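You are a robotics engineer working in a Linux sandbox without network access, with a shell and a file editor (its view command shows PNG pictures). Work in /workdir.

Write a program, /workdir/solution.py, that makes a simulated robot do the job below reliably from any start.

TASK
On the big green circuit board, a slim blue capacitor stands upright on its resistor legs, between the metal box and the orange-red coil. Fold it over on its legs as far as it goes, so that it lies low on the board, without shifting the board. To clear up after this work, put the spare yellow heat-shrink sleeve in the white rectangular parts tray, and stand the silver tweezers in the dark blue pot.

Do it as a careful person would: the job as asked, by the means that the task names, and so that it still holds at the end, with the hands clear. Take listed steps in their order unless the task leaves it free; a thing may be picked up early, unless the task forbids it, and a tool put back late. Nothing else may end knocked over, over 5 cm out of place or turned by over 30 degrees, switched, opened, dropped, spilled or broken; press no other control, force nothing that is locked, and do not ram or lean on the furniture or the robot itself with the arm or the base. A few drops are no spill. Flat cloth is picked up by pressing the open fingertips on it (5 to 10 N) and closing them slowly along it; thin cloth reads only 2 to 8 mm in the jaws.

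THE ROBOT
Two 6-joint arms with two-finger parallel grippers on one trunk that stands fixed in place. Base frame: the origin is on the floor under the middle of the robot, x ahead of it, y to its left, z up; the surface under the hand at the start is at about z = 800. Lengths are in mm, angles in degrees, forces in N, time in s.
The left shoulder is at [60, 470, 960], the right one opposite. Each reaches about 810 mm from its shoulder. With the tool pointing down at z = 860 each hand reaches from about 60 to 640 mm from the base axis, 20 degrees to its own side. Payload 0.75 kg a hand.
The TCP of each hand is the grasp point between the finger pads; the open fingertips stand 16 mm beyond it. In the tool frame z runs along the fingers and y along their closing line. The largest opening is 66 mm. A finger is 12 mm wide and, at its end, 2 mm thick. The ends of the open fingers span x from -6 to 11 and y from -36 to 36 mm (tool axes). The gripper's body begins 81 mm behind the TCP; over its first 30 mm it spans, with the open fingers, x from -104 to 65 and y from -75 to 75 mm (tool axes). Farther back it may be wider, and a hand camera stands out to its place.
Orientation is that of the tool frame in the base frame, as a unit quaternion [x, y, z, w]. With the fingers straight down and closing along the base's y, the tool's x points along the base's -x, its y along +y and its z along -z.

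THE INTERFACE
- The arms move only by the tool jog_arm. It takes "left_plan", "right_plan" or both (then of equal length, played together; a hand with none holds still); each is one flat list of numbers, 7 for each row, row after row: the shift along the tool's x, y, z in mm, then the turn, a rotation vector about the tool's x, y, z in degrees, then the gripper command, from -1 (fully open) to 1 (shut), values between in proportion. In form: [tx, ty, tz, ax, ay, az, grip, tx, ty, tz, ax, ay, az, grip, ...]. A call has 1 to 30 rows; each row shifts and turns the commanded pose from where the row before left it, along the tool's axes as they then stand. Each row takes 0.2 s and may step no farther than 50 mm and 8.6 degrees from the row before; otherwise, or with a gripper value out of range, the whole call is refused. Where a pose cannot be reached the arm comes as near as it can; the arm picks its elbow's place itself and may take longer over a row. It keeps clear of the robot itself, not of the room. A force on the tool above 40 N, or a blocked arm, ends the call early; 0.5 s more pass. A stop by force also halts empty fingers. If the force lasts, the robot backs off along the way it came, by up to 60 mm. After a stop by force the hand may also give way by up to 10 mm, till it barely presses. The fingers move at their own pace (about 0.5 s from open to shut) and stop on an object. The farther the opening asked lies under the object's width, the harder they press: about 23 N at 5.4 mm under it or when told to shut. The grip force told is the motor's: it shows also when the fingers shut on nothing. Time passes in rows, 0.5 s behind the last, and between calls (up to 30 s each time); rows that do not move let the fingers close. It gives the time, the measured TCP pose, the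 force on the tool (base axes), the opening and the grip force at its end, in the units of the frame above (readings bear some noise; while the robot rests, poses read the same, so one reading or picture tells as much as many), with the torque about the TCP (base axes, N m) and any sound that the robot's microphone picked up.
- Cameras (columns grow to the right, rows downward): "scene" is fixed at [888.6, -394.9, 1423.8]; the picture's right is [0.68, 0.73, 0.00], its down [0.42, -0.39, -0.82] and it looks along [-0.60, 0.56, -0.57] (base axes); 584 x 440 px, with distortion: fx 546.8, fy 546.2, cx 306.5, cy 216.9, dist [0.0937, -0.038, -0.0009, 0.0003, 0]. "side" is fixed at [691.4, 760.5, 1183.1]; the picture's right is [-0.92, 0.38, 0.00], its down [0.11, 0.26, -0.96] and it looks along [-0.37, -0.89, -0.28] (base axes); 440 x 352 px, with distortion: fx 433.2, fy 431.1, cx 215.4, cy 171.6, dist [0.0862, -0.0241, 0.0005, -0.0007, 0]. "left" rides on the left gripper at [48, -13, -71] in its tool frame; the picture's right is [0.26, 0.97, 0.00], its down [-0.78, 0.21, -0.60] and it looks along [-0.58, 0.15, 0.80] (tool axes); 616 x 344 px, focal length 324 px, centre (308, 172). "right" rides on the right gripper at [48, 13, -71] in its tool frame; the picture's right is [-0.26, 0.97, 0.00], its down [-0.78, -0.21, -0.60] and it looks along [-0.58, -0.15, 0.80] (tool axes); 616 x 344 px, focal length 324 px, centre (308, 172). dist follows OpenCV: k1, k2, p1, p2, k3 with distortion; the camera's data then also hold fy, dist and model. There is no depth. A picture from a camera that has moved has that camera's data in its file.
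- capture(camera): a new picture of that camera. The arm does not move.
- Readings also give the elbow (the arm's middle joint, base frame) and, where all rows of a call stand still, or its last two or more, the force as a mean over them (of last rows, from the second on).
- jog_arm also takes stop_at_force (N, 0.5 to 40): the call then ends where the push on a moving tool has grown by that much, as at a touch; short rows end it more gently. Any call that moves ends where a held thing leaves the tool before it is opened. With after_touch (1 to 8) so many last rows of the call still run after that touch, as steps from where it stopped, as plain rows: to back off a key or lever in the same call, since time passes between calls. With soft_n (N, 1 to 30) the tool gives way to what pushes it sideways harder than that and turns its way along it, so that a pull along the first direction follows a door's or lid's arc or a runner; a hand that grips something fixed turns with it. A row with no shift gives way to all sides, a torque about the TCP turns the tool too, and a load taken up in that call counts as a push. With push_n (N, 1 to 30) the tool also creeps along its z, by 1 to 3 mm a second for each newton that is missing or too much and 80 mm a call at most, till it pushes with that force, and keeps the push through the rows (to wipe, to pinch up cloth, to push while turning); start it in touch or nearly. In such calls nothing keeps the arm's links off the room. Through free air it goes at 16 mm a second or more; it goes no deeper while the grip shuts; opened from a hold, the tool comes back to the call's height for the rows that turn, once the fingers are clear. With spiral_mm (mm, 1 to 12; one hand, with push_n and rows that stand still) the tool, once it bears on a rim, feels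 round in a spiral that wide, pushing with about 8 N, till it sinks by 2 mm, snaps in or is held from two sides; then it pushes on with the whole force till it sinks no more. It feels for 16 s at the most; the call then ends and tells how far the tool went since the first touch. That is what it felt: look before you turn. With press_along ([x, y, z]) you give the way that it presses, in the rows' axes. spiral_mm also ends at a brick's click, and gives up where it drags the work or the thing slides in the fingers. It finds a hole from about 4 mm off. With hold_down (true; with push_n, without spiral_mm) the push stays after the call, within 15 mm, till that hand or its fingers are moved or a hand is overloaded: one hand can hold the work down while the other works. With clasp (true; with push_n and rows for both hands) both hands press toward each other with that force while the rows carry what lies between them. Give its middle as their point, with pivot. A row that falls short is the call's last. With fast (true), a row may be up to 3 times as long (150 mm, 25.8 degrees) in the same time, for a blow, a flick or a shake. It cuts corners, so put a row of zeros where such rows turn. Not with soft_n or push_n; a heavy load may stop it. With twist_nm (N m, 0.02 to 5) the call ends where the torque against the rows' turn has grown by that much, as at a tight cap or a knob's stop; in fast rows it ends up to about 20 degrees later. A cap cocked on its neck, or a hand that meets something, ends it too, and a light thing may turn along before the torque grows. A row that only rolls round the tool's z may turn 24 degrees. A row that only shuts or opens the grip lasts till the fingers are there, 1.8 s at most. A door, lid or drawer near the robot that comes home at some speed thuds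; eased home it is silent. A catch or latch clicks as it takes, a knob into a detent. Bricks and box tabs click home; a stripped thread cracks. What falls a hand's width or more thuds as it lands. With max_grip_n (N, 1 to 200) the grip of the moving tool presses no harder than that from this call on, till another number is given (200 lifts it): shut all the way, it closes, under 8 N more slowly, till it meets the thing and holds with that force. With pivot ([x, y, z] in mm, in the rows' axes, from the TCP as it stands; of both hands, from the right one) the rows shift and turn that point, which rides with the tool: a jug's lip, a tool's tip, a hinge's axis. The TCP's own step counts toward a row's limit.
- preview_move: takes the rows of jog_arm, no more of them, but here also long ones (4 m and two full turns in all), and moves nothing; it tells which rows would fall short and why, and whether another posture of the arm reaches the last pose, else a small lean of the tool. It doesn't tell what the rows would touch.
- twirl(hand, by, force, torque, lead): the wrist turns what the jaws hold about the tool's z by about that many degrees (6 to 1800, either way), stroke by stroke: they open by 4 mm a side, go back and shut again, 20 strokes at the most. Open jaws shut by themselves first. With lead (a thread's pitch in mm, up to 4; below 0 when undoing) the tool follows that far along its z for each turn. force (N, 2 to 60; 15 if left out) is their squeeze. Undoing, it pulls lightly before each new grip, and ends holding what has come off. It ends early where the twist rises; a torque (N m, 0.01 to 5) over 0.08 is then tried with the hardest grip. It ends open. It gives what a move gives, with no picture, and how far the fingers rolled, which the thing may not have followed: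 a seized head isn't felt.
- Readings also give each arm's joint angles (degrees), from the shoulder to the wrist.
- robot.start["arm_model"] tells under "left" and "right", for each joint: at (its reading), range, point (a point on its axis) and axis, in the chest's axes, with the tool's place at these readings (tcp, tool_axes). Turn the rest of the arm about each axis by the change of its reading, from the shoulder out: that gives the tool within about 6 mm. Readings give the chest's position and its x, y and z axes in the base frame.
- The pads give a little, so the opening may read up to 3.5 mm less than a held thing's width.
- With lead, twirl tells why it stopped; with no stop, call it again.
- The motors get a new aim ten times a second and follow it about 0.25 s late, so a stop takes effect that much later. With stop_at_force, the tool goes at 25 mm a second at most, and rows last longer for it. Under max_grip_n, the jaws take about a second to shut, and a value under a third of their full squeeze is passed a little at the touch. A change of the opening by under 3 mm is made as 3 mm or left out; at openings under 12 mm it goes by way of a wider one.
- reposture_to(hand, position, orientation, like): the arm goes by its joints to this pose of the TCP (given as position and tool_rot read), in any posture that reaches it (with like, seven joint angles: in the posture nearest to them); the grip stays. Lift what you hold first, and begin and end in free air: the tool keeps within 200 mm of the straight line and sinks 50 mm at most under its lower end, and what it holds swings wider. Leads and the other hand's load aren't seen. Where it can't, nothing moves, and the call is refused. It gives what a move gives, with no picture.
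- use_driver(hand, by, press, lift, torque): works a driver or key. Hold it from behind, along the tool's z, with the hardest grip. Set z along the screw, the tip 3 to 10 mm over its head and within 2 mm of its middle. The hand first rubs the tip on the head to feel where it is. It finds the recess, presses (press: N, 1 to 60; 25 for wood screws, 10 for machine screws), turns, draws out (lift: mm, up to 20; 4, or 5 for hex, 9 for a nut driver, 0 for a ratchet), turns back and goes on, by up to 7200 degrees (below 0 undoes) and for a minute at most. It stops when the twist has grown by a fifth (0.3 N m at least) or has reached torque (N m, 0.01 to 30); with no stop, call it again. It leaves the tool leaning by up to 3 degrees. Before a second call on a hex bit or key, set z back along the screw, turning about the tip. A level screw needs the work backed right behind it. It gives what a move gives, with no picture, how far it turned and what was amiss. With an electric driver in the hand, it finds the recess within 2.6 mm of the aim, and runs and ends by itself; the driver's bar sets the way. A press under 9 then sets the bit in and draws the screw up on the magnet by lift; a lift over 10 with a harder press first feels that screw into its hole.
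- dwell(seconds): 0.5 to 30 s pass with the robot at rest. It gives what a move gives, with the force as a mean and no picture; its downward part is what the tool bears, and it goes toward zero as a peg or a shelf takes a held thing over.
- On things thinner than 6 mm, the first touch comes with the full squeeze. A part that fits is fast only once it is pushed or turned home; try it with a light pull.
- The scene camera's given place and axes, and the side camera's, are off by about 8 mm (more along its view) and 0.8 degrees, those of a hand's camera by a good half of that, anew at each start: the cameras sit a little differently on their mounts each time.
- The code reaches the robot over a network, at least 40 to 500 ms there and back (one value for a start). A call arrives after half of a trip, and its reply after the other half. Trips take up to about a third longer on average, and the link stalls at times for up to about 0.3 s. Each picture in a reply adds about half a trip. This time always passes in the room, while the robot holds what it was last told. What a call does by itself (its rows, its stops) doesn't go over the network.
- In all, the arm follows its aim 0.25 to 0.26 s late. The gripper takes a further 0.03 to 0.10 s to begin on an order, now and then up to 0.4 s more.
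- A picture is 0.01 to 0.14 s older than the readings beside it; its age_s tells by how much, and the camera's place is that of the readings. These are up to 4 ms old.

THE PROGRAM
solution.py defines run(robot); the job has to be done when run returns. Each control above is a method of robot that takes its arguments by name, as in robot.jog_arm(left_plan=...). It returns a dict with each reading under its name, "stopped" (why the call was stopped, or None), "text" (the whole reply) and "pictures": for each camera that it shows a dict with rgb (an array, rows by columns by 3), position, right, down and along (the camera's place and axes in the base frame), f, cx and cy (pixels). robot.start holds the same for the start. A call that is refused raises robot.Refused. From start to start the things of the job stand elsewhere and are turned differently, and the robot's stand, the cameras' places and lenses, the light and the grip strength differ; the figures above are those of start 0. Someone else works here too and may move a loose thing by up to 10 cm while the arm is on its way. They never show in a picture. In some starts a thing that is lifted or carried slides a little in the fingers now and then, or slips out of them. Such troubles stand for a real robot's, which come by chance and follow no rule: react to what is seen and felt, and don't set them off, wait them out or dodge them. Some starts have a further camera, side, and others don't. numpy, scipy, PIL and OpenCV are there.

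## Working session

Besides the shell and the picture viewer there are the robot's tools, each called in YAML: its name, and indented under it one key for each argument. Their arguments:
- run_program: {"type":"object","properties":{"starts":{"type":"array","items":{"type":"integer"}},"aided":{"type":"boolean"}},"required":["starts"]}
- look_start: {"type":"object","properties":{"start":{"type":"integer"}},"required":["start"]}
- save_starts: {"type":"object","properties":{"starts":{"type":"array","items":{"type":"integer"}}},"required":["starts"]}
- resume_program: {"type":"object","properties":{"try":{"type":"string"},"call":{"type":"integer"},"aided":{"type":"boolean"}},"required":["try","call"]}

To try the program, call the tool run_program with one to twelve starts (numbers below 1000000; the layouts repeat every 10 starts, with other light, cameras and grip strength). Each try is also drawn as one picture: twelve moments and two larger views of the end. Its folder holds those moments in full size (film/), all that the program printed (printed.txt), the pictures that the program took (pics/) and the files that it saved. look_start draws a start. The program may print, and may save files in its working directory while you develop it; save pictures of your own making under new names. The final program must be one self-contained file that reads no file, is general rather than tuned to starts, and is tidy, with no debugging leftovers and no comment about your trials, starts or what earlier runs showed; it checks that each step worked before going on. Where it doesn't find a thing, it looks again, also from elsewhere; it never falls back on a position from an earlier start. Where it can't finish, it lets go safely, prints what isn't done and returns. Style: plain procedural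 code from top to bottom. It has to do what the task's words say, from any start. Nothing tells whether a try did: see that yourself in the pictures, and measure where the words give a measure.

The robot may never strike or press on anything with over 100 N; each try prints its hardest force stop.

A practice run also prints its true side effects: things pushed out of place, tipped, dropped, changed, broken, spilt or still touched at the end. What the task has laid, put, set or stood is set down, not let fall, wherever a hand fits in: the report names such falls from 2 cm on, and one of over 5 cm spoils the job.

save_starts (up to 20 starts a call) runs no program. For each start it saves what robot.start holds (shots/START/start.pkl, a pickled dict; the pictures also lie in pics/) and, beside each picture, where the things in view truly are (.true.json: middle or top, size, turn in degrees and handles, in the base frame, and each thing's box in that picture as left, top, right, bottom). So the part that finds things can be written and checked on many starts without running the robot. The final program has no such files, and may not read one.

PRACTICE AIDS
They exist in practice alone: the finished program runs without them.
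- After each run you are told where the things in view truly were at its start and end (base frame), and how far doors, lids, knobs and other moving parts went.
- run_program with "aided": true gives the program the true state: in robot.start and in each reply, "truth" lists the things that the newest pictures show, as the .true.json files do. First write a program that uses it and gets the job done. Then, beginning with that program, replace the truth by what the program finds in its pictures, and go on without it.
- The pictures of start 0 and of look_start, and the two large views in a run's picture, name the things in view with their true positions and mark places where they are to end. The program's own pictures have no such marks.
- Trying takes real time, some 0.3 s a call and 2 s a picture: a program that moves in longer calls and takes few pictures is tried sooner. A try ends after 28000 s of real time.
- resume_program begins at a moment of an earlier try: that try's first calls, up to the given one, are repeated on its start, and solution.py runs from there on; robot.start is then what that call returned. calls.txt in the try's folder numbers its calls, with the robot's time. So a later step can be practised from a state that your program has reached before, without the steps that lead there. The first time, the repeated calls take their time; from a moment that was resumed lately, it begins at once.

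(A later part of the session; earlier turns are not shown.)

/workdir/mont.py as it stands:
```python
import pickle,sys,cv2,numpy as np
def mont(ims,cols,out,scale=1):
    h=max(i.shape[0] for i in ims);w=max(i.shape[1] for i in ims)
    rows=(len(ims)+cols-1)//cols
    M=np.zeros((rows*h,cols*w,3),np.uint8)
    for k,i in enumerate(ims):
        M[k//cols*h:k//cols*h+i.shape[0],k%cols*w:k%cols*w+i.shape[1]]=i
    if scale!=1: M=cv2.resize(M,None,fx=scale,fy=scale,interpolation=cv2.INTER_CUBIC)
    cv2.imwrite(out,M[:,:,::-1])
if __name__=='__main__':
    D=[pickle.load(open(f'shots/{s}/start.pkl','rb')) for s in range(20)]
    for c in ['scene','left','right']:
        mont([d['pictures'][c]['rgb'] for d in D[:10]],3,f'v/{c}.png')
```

View /workdir/v/scene.png

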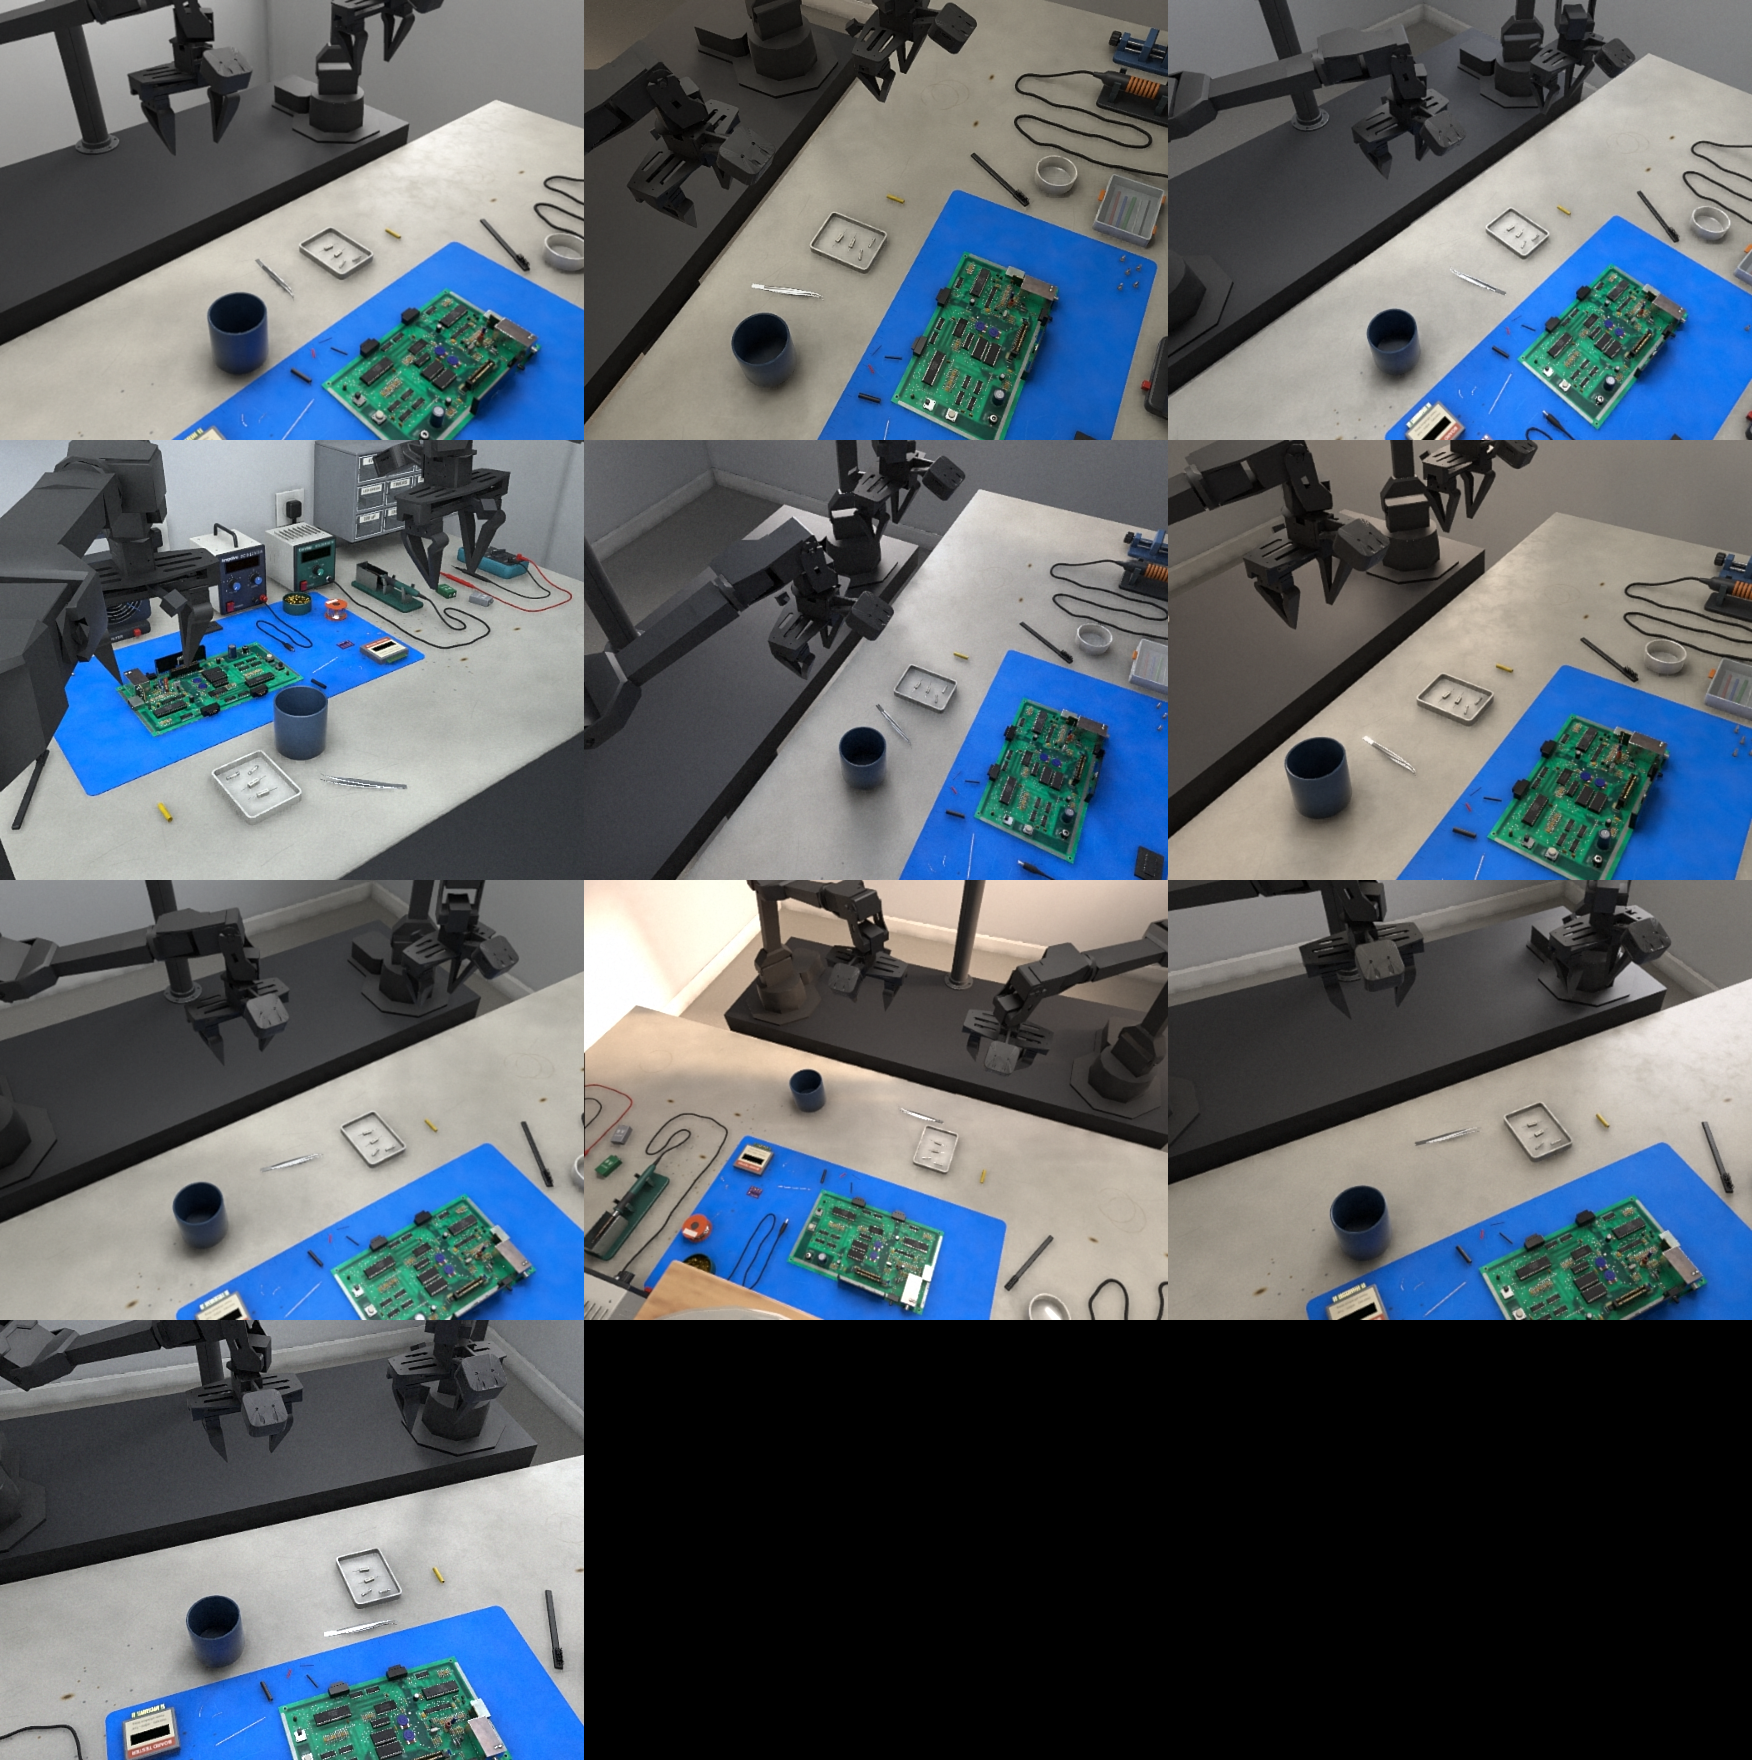

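View /workdir/v/left.png

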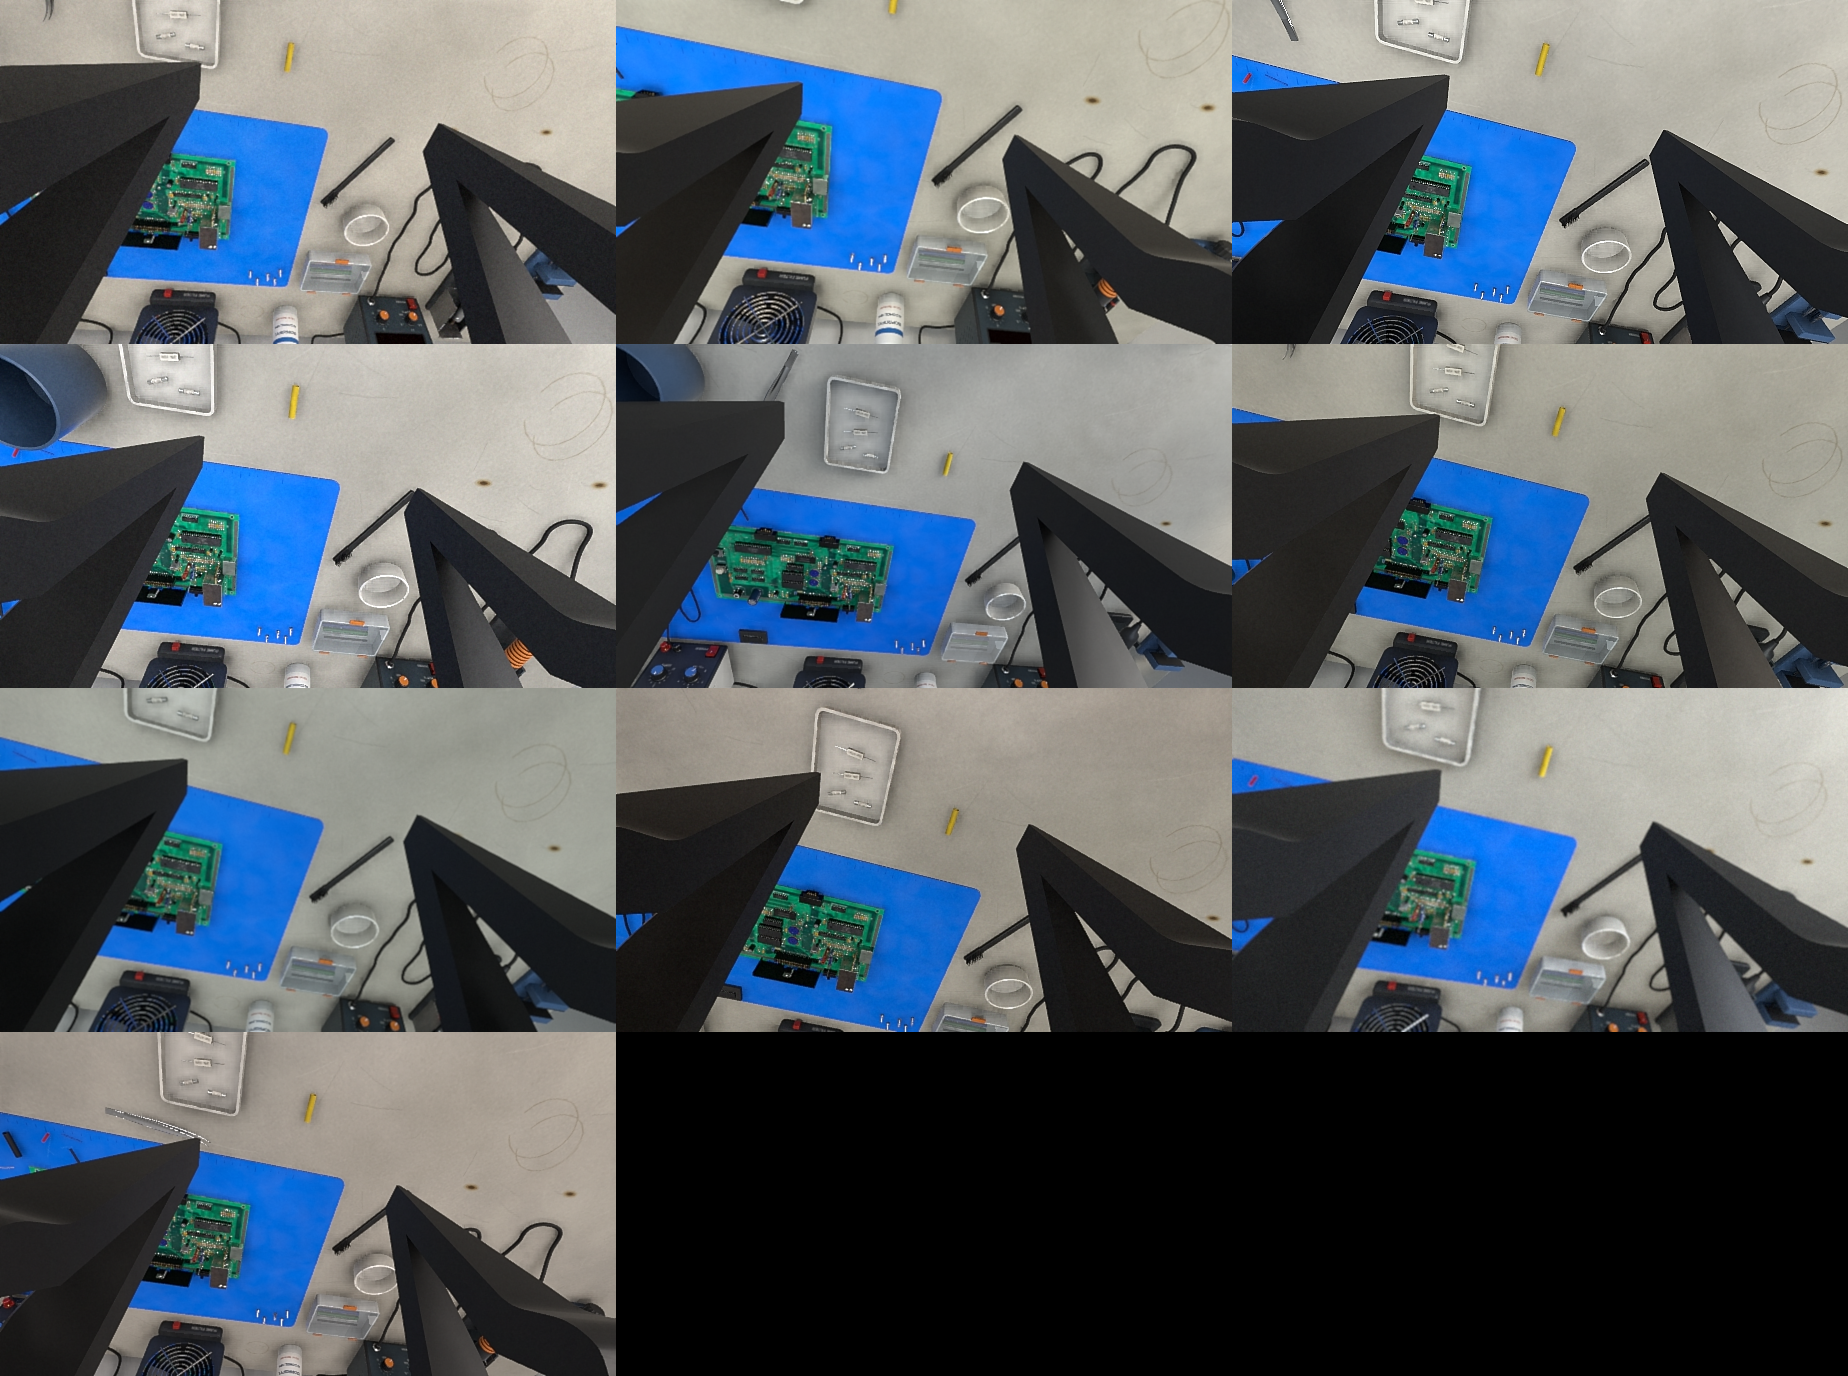

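```bash
cd /workdir; python3 -c "
import pickle,cv2,numpy as np
from mont import mont
ims=[]
import json
for s in [0,1,3,5,7,9]:
  d=pickle.load(open(f'shots/{s}/start.pkl','rb'))
  for c in ['scene','side']:
    t=[t for t in json.load(open(f'shots/{s}/pics/000_{c}.true.json'))['things'] if 'capac' in t['name'] and 'box' in t]
    if not t: continue
    b=t[0]['box']; x=(b[0]+b[2])//2;y=(b[1]+b[3])//2
    im=cv2.getRectSubPix(d['pictures'][c]['rgb'],(80,80),(x,y))
    ims.append(cv2.resize(im,None,fx=5,fy=5,interpolation=cv2.INTER_CUBIC))
mont(ims,4,'v/a.png')
"
```

```text
(no output)
```

View /workdir/v/a.png

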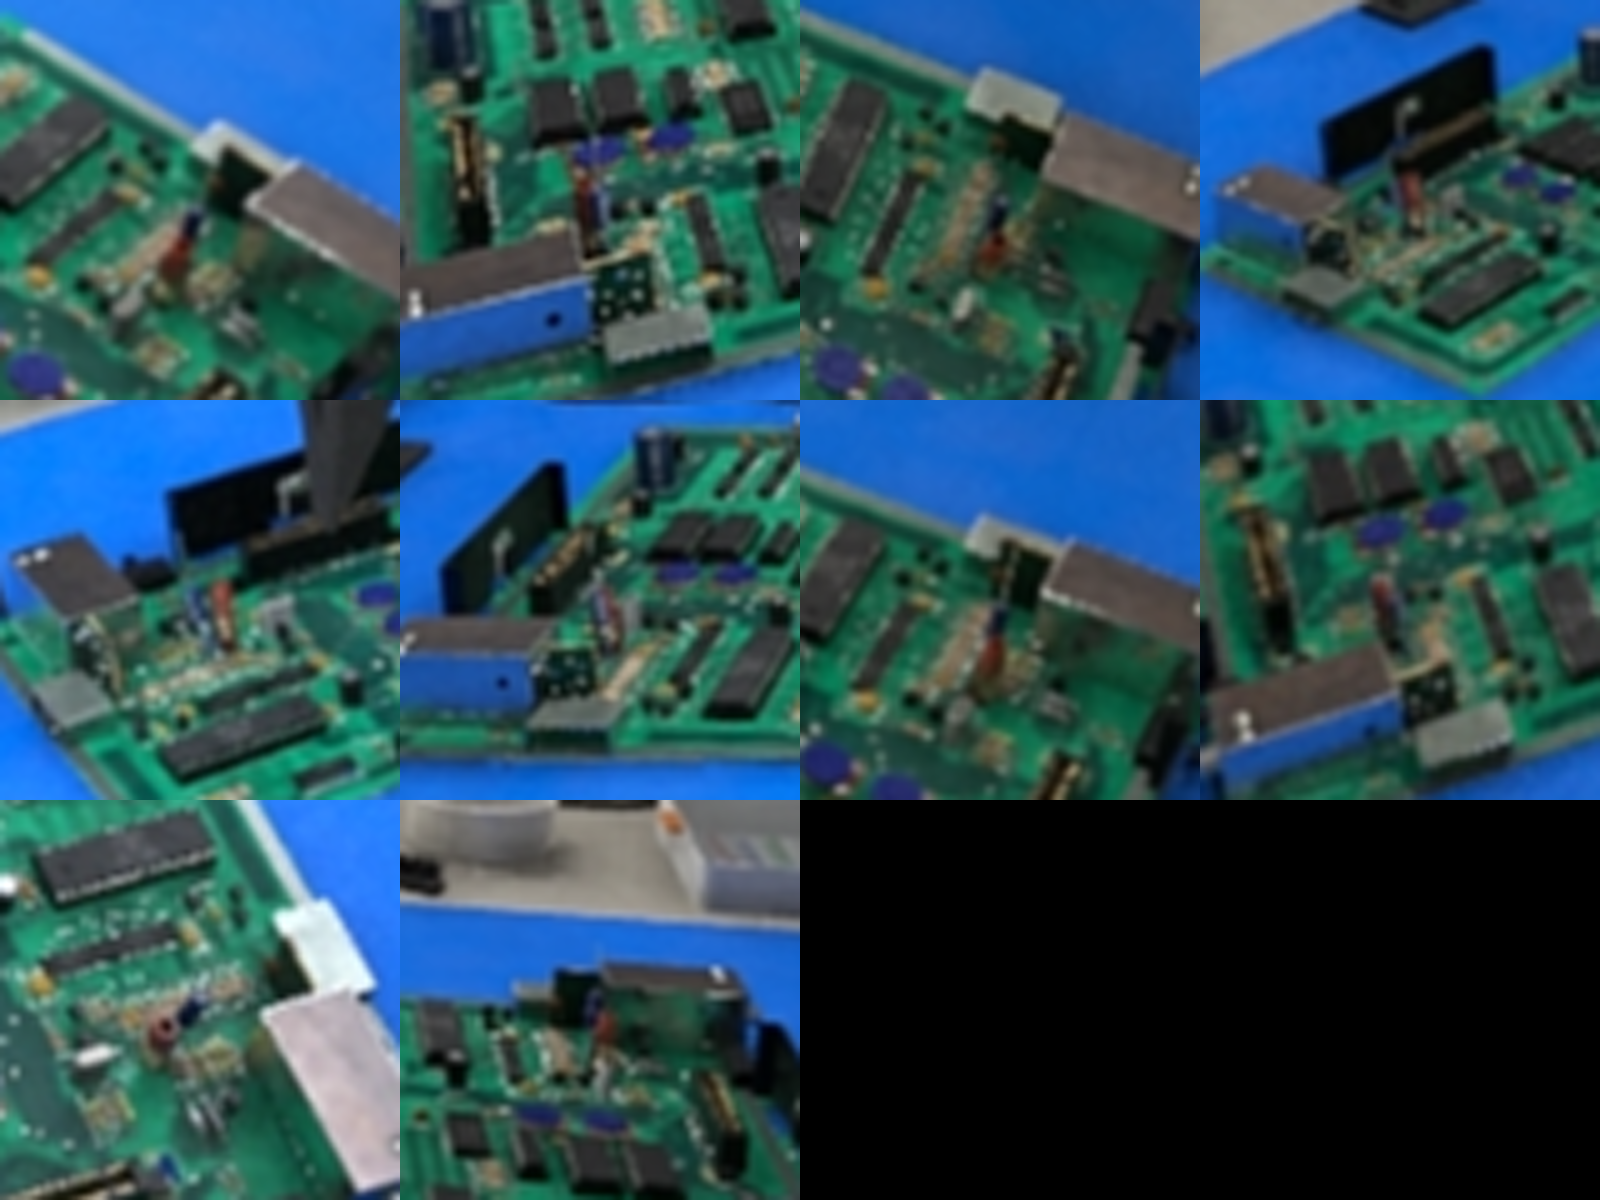

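```bash
cd /workdir; cat > lib0.py <<'E'
import numpy as np, cv2, pickle, time
from scipy.spatial.transform import Rotation as Rot
np.set_printoptions(precision=1,suppress=True,linewidth=200)
LOG=[]
def pose(r,h):
    return np.array(r[h+'_position'],float), Rot.from_quat(r[h+'_tool_rot']).as_matrix()
def tool_rot(az,tilt,roll=0):
    D=np.diag([-1.,1,-1])
    return (Rot.from_euler('z',az,degrees=True)*Rot.from_euler('y',-tilt,degrees=True)).as_matrix()@D@Rot.from_euler('z',roll,degrees=True).as_matrix()
def rows(p0,R0,p1,R1,g,step=30,turn=7,nmin=1):
    rv=Rot.from_matrix(R0.T@R1).as_rotvec(degrees=True)
    n=int(max(nmin,np.ceil(np.linalg.norm(p1-p0)/step),np.ceil(np.linalg.norm(rv)/turn)))
    out=[];R=R0
    for i in range(n):
        out.append(list(R.T@(p1-p0)/n)+list(rv/n)+[g])
        R=R@Rot.from_rotvec(rv/n,degrees=True).as_matrix()
    return out
def log(tag,r):
    LOG.append((tag,r))
def save():
    pickle.dump(LOG,open('log.pkl','wb'))
def show(tag,r,h,p=None,R=None):
    q,Q=pose(r,h)
    s=f"{tag} t={r['time']} {q} F={r[h+'_contact_force']} op={r[h+'_opening']} gf={r[h+'_grasp_force']} j={r[h+'_joint angles']} stop={r['stopped']} pics={list(r.get('pictures',{}))}"
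    if p is not None: s+=f" dp={q-p} dR={Rot.from_matrix(Q@R.T).as_rotvec(degrees=True)}"
    print(s)
E
cat > e1.py <<'E'
def run(robot):
    r=robot.start; log('start',r)
    h='left'
    p,R=pose(r,h)
    def go(p1,R1,g,tag):
        nonlocal p,R,r
        p1=np.array(p1,float)
        rs=rows(p,R,p1,R1,g)
        t=time.time()
        r=robot.jog_arm(left_plan=[float(x) for w in rs for x in w])
        p,R=p1,R1
        show(tag,r,h,p,R); log(tag,r)
        c=robot.capture(camera='left'); log(tag+'c',c); show(tag,c,h,p,R)
    go(p,R,-1,'zero')
    print(r['text'])
    go(p,R,-1,'zero')
    go([520,190,950],tool_rot(0,0),-1,'a')
    go([570,190,900],tool_rot(0,0),-1,'b')
    go([620,170,880],tool_rot(-20,15),-1,'c')
    go([630,170,865],tool_rot(-20,25),-1,'d')
    go([630,170,865],tool_rot(-20,25),1,'e')
    go([650,160,865],tool_rot(-20,25,-20),1,'f')
    go([650,160,875],tool_rot(-20,25,70),-1,'g')
    go([660,160,875],tool_rot(-20,25,-110),-1,'h')
    c=robot.capture(camera='scene'); log('scene',c)
    c=robot.capture(camera='side'); log('side',c)
    print(c['text'])
    save()
E
cat lib0.py e1.py > solution.py
```

```text
(no output)
```

run_program:
  starts: [0]
  aided: true

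```text
start 0: the program crashed; ended at 1 s after 2 calls; force stops 0; side effects: none; picture: runs/002_start0/film.png
truly, at the start (base frame, mm): upright blue capacitor middle [663.0, 161.0, 824.0], turned to -0.0 degrees (shut 0.0, open 68.0); wide heat-shrink sleeve middle [410.0, 270.0, 803.0], turned -90.0 degrees; white parts tray top [380.0, 150.0, 803.0], turned -90.0 degrees; curved tweezers middle [357.0, 31.0, 801.0], turned 173.0 degrees; tool pot middle [443.0, -106.0, 840.0], turned 17.0 degrees; tweezers leaf middle [357.0, 31.0, 805.0], turned to 5.0 degrees (shut 5.0, open 0.0); cement resistor middle [362.0, 150.0, 806.0], turned -96.0 degrees; cement resistor middle [386.0, 150.0, 806.0], turned -82.0 degrees; one-amp ceramic fuse middle [416.0, 166.0, 806.0], turned -90.0 degrees; white parts tray middle [380.0, 150.0, 807.0], turned -90.0 degrees; two-amp ceramic fuse middle [410.0, 136.0, 806.0], turned -70.0 degrees; fine heat-shrink sleeve middle [510.0, -2.0, 803.0], turned -15.0 degrees; wide heat-shrink sleeve middle [534.0, -72.0, 805.0], turned -80.0 degrees; thin heat-shrink sleeve middle [538.0, -2.0, 803.0], turned -70.0 degrees; solid-core audio wire middle [581.0, -122.0, 803.0], turned -90.0 degrees; processor chip middle [600.0, 8.0, 811.0], turned -90.0 degrees
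truly, at the end (base frame, mm): upright blue capacitor middle [663.0, 161.0, 824.0], turned to -0.0 degrees (shut 0.0, open 68.0); wide heat-shrink sleeve middle [410.0, 270.0, 803.0], turned -90.0 degrees; white parts tray top [380.0, 150.0, 803.0], turned -90.0 degrees; curved tweezers middle [357.0, 31.0, 801.0], turned 173.0 degrees; tool pot middle [443.0, -106.0, 840.0], turned 17.0 degrees; tweezers leaf middle [357.0, 31.0, 805.0], turned to 5.0 degrees (shut 5.0, open 0.0); cement resistor middle [362.0, 150.0, 806.0], turned -96.0 degrees; cement resistor middle [386.0, 150.0, 806.0], turned -82.0 degrees; one-amp ceramic fuse middle [416.0, 166.0, 806.0], turned -90.0 degrees; white parts tray middle [380.0, 150.0, 807.0], turned -90.0 degrees; two-amp ceramic fuse middle [410.0, 136.0, 806.0], turned -70.0 degrees; wide heat-shrink sleeve middle [534.0, -72.0, 805.0], turned -80.0 degrees; thin heat-shrink sleeve middle [538.0, -2.0, 803.0], turned -70.0 degrees; solid-core audio wire middle [581.0, -122.0, 803.0], turned -90.0 degrees; processor chip middle [600.0, 8.0, 811.0], turned -90.0 degrees; board power switch middle [612.0, -44.0, 816.0], slid to 0.0 (shut 0.0, open 6.0)
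truly, parts that move: upright blue capacitor turns from 0 (shut) to 68 (open) degrees: -0 at the start, -0 to -0 on the way, -0 at the end; tweezers leaf turns from 5 (shut) to 0 (open) degrees: 5 at the start, 5 to 5 on the way, 5 at the end; board power switch slides from 0 (shut) to 6 (open) mm: 0 at the start, 0 to 0 on the way, 0 at the end
zero t=0.8 [ 333.6  253.4 1115.7] F=[-1.0, -0.2, -1.0] op=66.1 gf=0.0 j=[38.4, -0.7, 0.0, 80.2, 0.0, 101.1, 38.4] stop=None pics=[] dp=[0. 0. 0.] dR=[0. 0. 0.]
Traceback (most recent call last):
  File "solution.py", line 40, in run
    go(p,R,-1,'zero')
    ~~^^^^^^^^^^^^^^^
  File "solution.py", line 39, in go
    c=robot.capture(camera='left'); log(tag+'c',c); show(tag,c,h,p,R)
                                                    ~~~~^^^^^^^^^^^^^
  File "solution.py", line 23, in show
    q,Q=pose(r,h)
        ~~~~^^^^^
  File "solution.py", line 6, in pose
    return np.array(r[h+'_position'],float), Rot.from_quat(r[h+'_tool_rot']).as_matrix()
                    ~^^^^^^^^^^^^^^^
KeyError: 'left_position'
```

```bash
cd /workdir; sed -i "s/log(tag+'c',c); show(tag,c,h,p,R)/log(tag+'c',c)/" e1.py; cat lib0.py e1.py > solution.py
```

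```text
(no output)
```

run_program:
  starts: [0]
  aided: true

```text
start 0: the program ran to its end; ended at 20 s after 22 calls; force stops 0; side effects: none; picture: runs/003_start0/film.png
truly, at the start (base frame, mm): upright blue capacitor middle [663.0, 161.0, 824.0], turned to -0.0 degrees (shut 0.0, open 68.0); wide heat-shrink sleeve middle [410.0, 270.0, 803.0], turned -90.0 degrees; white parts tray top [380.0, 150.0, 803.0], turned -90.0 degrees; curved tweezers middle [357.0, 31.0, 801.0], turned 173.0 degrees; tool pot middle [443.0, -106.0, 840.0], turned 17.0 degrees; tweezers leaf middle [357.0, 31.0, 805.0], turned to 5.0 degrees (shut 5.0, open 0.0); cement resistor middle [362.0, 150.0, 806.0], turned -96.0 degrees; cement resistor middle [386.0, 150.0, 806.0], turned -82.0 degrees; one-amp ceramic fuse middle [416.0, 166.0, 806.0], turned -90.0 degrees; white parts tray middle [380.0, 150.0, 807.0], turned -90.0 degrees; two-amp ceramic fuse middle [410.0, 136.0, 806.0], turned -70.0 degrees; fine heat-shrink sleeve middle [510.0, -2.0, 803.0], turned -15.0 degrees; wide heat-shrink sleeve middle [534.0, -72.0, 805.0], turned -80.0 degrees; thin heat-shrink sleeve middle [538.0, -2.0, 803.0], turned -70.0 degrees; solid-core audio wire middle [581.0, -122.0, 803.0], turned -90.0 degrees; processor chip middle [600.0, 8.0, 811.0], turned -90.0 degrees
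truly, at the end (base frame, mm): upright blue capacitor middle [663.0, 161.0, 824.0], turned to -0.0 degrees (shut 0.0, open 68.0); wide heat-shrink sleeve middle [410.0, 270.0, 803.0], turned -90.0 degrees; white parts tray top [380.0, 150.0, 803.0], turned -90.0 degrees; curved tweezers middle [357.0, 31.0, 801.0], turned 173.0 degrees; tool pot middle [443.0, -106.0, 840.0], turned 17.0 degrees; video chip middle [609.0, 172.0, 811.0], turned -90.0 degrees; hue trimmer wheel middle [658.0, 99.0, 810.0], turned to -0.0 degrees (shut -130.0, open 130.0); phase trimmer wheel middle [636.0, 100.0, 810.0], turned to -0.0 degrees (shut -130.0, open 130.0); console circuit board middle [643.0, 79.0, 819.0], turned -90.0 degrees; channel switch middle [726.0, 160.0, 810.0], slid to 0.0 (shut 0.0, open 5.0); ram two memory chip middle [649.0, 66.0, 811.0], turned -90.0 degrees; bus buffer chip middle [629.0, 70.0, 811.0], turned -90.0 degrees; ram one memory chip middle [669.0, 65.0, 811.0], turned -90.0 degrees; blue bench mat middle [675.0, 20.0, 801.0], turned -90.0 degrees; processor chip middle [600.0, 8.0, 811.0], turned -90.0 degrees; reset button middle [649.0, -44.0, 814.0], slid to -0.0 (shut 0.0, open 2.0)
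truly, parts that move: upright blue capacitor turns from 0 (shut) to 68 (open) degrees: -0 at the start, -0 to -0 on the way, -0 at the end; tweezers leaf turns from 5 (shut) to 0 (open) degrees: 5 at the start, 5 to 5 on the way, 5 at the end; phase trimmer wheel turns from -130 (shut) to 130 (open) degrees: -0 at the start, -0 to -0 on the way, -0 at the end; hue trimmer wheel turns from -130 (shut) to 130 (open) degrees: -0 at the start, -0 to -0 on the way, -0 at the end; channel switch slides from 0 (shut) to 5 (open) mm: 0 at the start, 0 to 0 on the way, 0 at the end; reset button slides from 0 (shut) to 2 (open) mm: -0 at the start, -0 to -0 on the way, -0 at the end
zero t=0.8 [ 333.6  253.4 1115.7] F=[-1.0, -0.2, -1.0] op=66.1 gf=0.0 j=[38.4, -0.7, 0.0, 80.2, 0.0, 101.1, 38.4] stop=None pics=[] dp=[0. 0. 0.] dR=[0. 0. 0.]
time: 0.8
left_position: [333.6, 253.4, 1115.7]
left_tool_rot: [0.0, 1.0, 0.004, -0.004]
left_contact_force: [-1.0, -0.2, -1.0]
left_mean force: [-0.46, 0.2, -0.45]
left_moment: [0.0, -0.14, 0.03]
left_opening: 66.1
left_grasp_force: 0.0
left_joint angles: [38.4, -0.7, 0.0, 80.2, 0.0, 101.1, 38.4]
left_elbow: [103.9, 435.0, 1260.9]
right_position: [285.7, -48.0, 1064.9]
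right_tool_rot: [-0.001, 1.0, -0.003, -0.003]
right_contact_force: [6.1, 12.2, 8.3]
right_mean force: [5.4, 9.83, 6.69]
right_moment: [-0.34, 0.07, -0.01]
right_opening: 66.1
right_grasp_force: 0.1
right_joint angles: [61.8, 26.4, 0.0, 51.5, 0.1, 102.6, 61.7]
right_elbow: [148.0, -305.0, 1202.0]
left joints allow a turn about the tool's z of: [210.0, -130.0]
chest position: [-0.1, 0.2, 960.0]
chest axes: [[1.0, 0.0, 0.0], [0.0, 1.0, 0.0], [0.0, 0.0, 1.0]]
zero t=1.6 [ 333.6  253.4 1115.7] F=[-0.1, -0.7, 0.2] op=66.1 gf=0.1 j=[38.4, -0.7, 0.0, 80.2, 0.0, 101.1, 38.4] stop=None pics=[] dp=[0. 0. 0.] dR=[0. 0. 0.]
a t=4.1 [518.2 189.8 953.1] F=[-21.5, 12.8, -5.2] op=66.1 gf=0.2 j=[31.4, 39.9, 0.0, 50.0, 0.2, 90.4, 31.2] stop=None pics=[] dp=[-1.8 -0.2  3.1] dR=[-0.1  0.3 -0.1]
b t=5.4 [568.  189.7 900.8] F=[-26.2, 14.7, -3.7] op=66.1 gf=0.1 j=[28.8, 56.9, 0.0, 28.1, 0.3, 95.7, 28.7] stop=None pics=[] dp=[-2.  -0.3  0.8] dR=[ 0.1  0.7 -0.1]
c t=6.8 [618.7 169.5 878.8] F=[8.2, -4.3, 4.2] op=66.1 gf=0.1 j=[28.9, 58.0, 0.0, 31.2, -2.1, 76.7, 9.4] stop=None pics=[] dp=[-1.3 -0.5 -1.2] dR=[-0.   0.9  0.3]
d t=7.9 [627.6 171.  840.9] F=[27.6, -13.5, -4.2] op=66.1 gf=0.1 j=[28.9, 52.7, 0.0, 50.5, -4.4, 54.9, 10.8] stop=None pics=[] dp=[ -2.4   1.  -24.1] dR=[1.1 2.4 0.2]
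e t=9.2 [627.3 171.9 840.1] F=[26.7, -14.5, -4.3] op=0.0 gf=18.4 j=[28.9, 52.2, 0.0, 51.8, -4.7, 53.7, 11.1] stop=None pics=[] dp=[ -2.7   1.9 -24.9] dR=[1.  2.  0.2]
f t=10.4 [648.9 158.5 865.5] F=[-27.8, 14.6, -0.3] op=0.0 gf=17.8 j=[28.9, 57.2, 0.0, 37.7, -4.0, 60.7, 29.7] stop=None pics=[] dp=[-1.1 -1.5  0.5] dR=[-0.   0.4 -0.4]
g t=13.7 [649.6 158.9 874.3] F=[-27.0, 15.4, -1.3] op=66.1 gf=0.0 j=[28.9, 57.3, 0.0, 35.7, -4.0, 62.6, -59.7] stop=None pics=[] dp=[-0.4 -1.1 -0.7] dR=[-0.2  0.5  0.3]
h t=19.6 [659.  157.1 874.6] F=[-26.2, 14.0, -1.0] op=66.1 gf=0.1 j=[28.6, 61.8, 0.0, 26.9, -3.6, 66.6, 118.7] stop=None pics=[] dp=[-1.  -2.9 -0.4] dR=[ 0.   0.1 -0.6]
taken
```

```bash
cd /workdir; ls runs/003_start0 runs/003_start0/pics; cat runs/003_start0/calls.txt | cut -c1-200 | head -8; python3 -c "
import pickle,cv2,numpy as np
from mont import mont
L=pickle.load(open('runs/003_start0/log.pkl','rb'))
ims=[r['pictures']['left']['rgb'] for t,r in L if t in ('bc','cc','dc','ec','fc','gc','hc')]
ims+=[r['pictures'][t]['rgb'][-344:] for t,r in L if t in ('scene',)]
mont(ims,2,'v/a.png',1.4)
print([ (t,list(r.keys())) for t,r in L if t in('hc','h')])
"
```

```text
runs/003_start0:
calls.txt
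film
film.png
log.pkl
pics
printed.txt
solution.py

runs/003_start0/pics:
000_left.json
000_left.png
000_right.json
000_right.png
000_scene.json
000_scene.png
000_side.json
000_side.png
002_left.json
002_left.png
004_left.json
004_left.png
006_left.json
006_left.png
009_left.json
009_left.png
011_left.json
011_left.png
013_left.json
013_left.png
015_left.json
015_left.png
018_left.json
018_left.png
020_left.json
020_left.png
023_left.json
023_left.png
024_scene.json
024_scene.png
025_side.json
025_side.png
1 0.8 s jog_arm
2 0.8 s capture
3 1.6 s jog_arm
4 1.7 s capture
5 4.1 s jog_arm
6 4.2 s capture
7 5.4 s jog_arm
8 5.4 s capture
[('h', ['stopped', 'text', 'time', 'left_position', 'left_tool_rot', 'left_contact_force', 'left_moment', 'left_opening', 'left_grasp_force', 'left_joint angles', 'left_elbow', 'right_position', 'right_tool_rot', 'right_contact_force', 'right_moment', 'right_opening', 'right_grasp_force', 'right_joint angles', 'right_elbow', "left joints allow a turn about the tool's z of", 'chest position', 'chest axes', 'truth', 'pictures']), ('hc', ['stopped', 'text', 'taken', 'truth', 'pictures'])]
```

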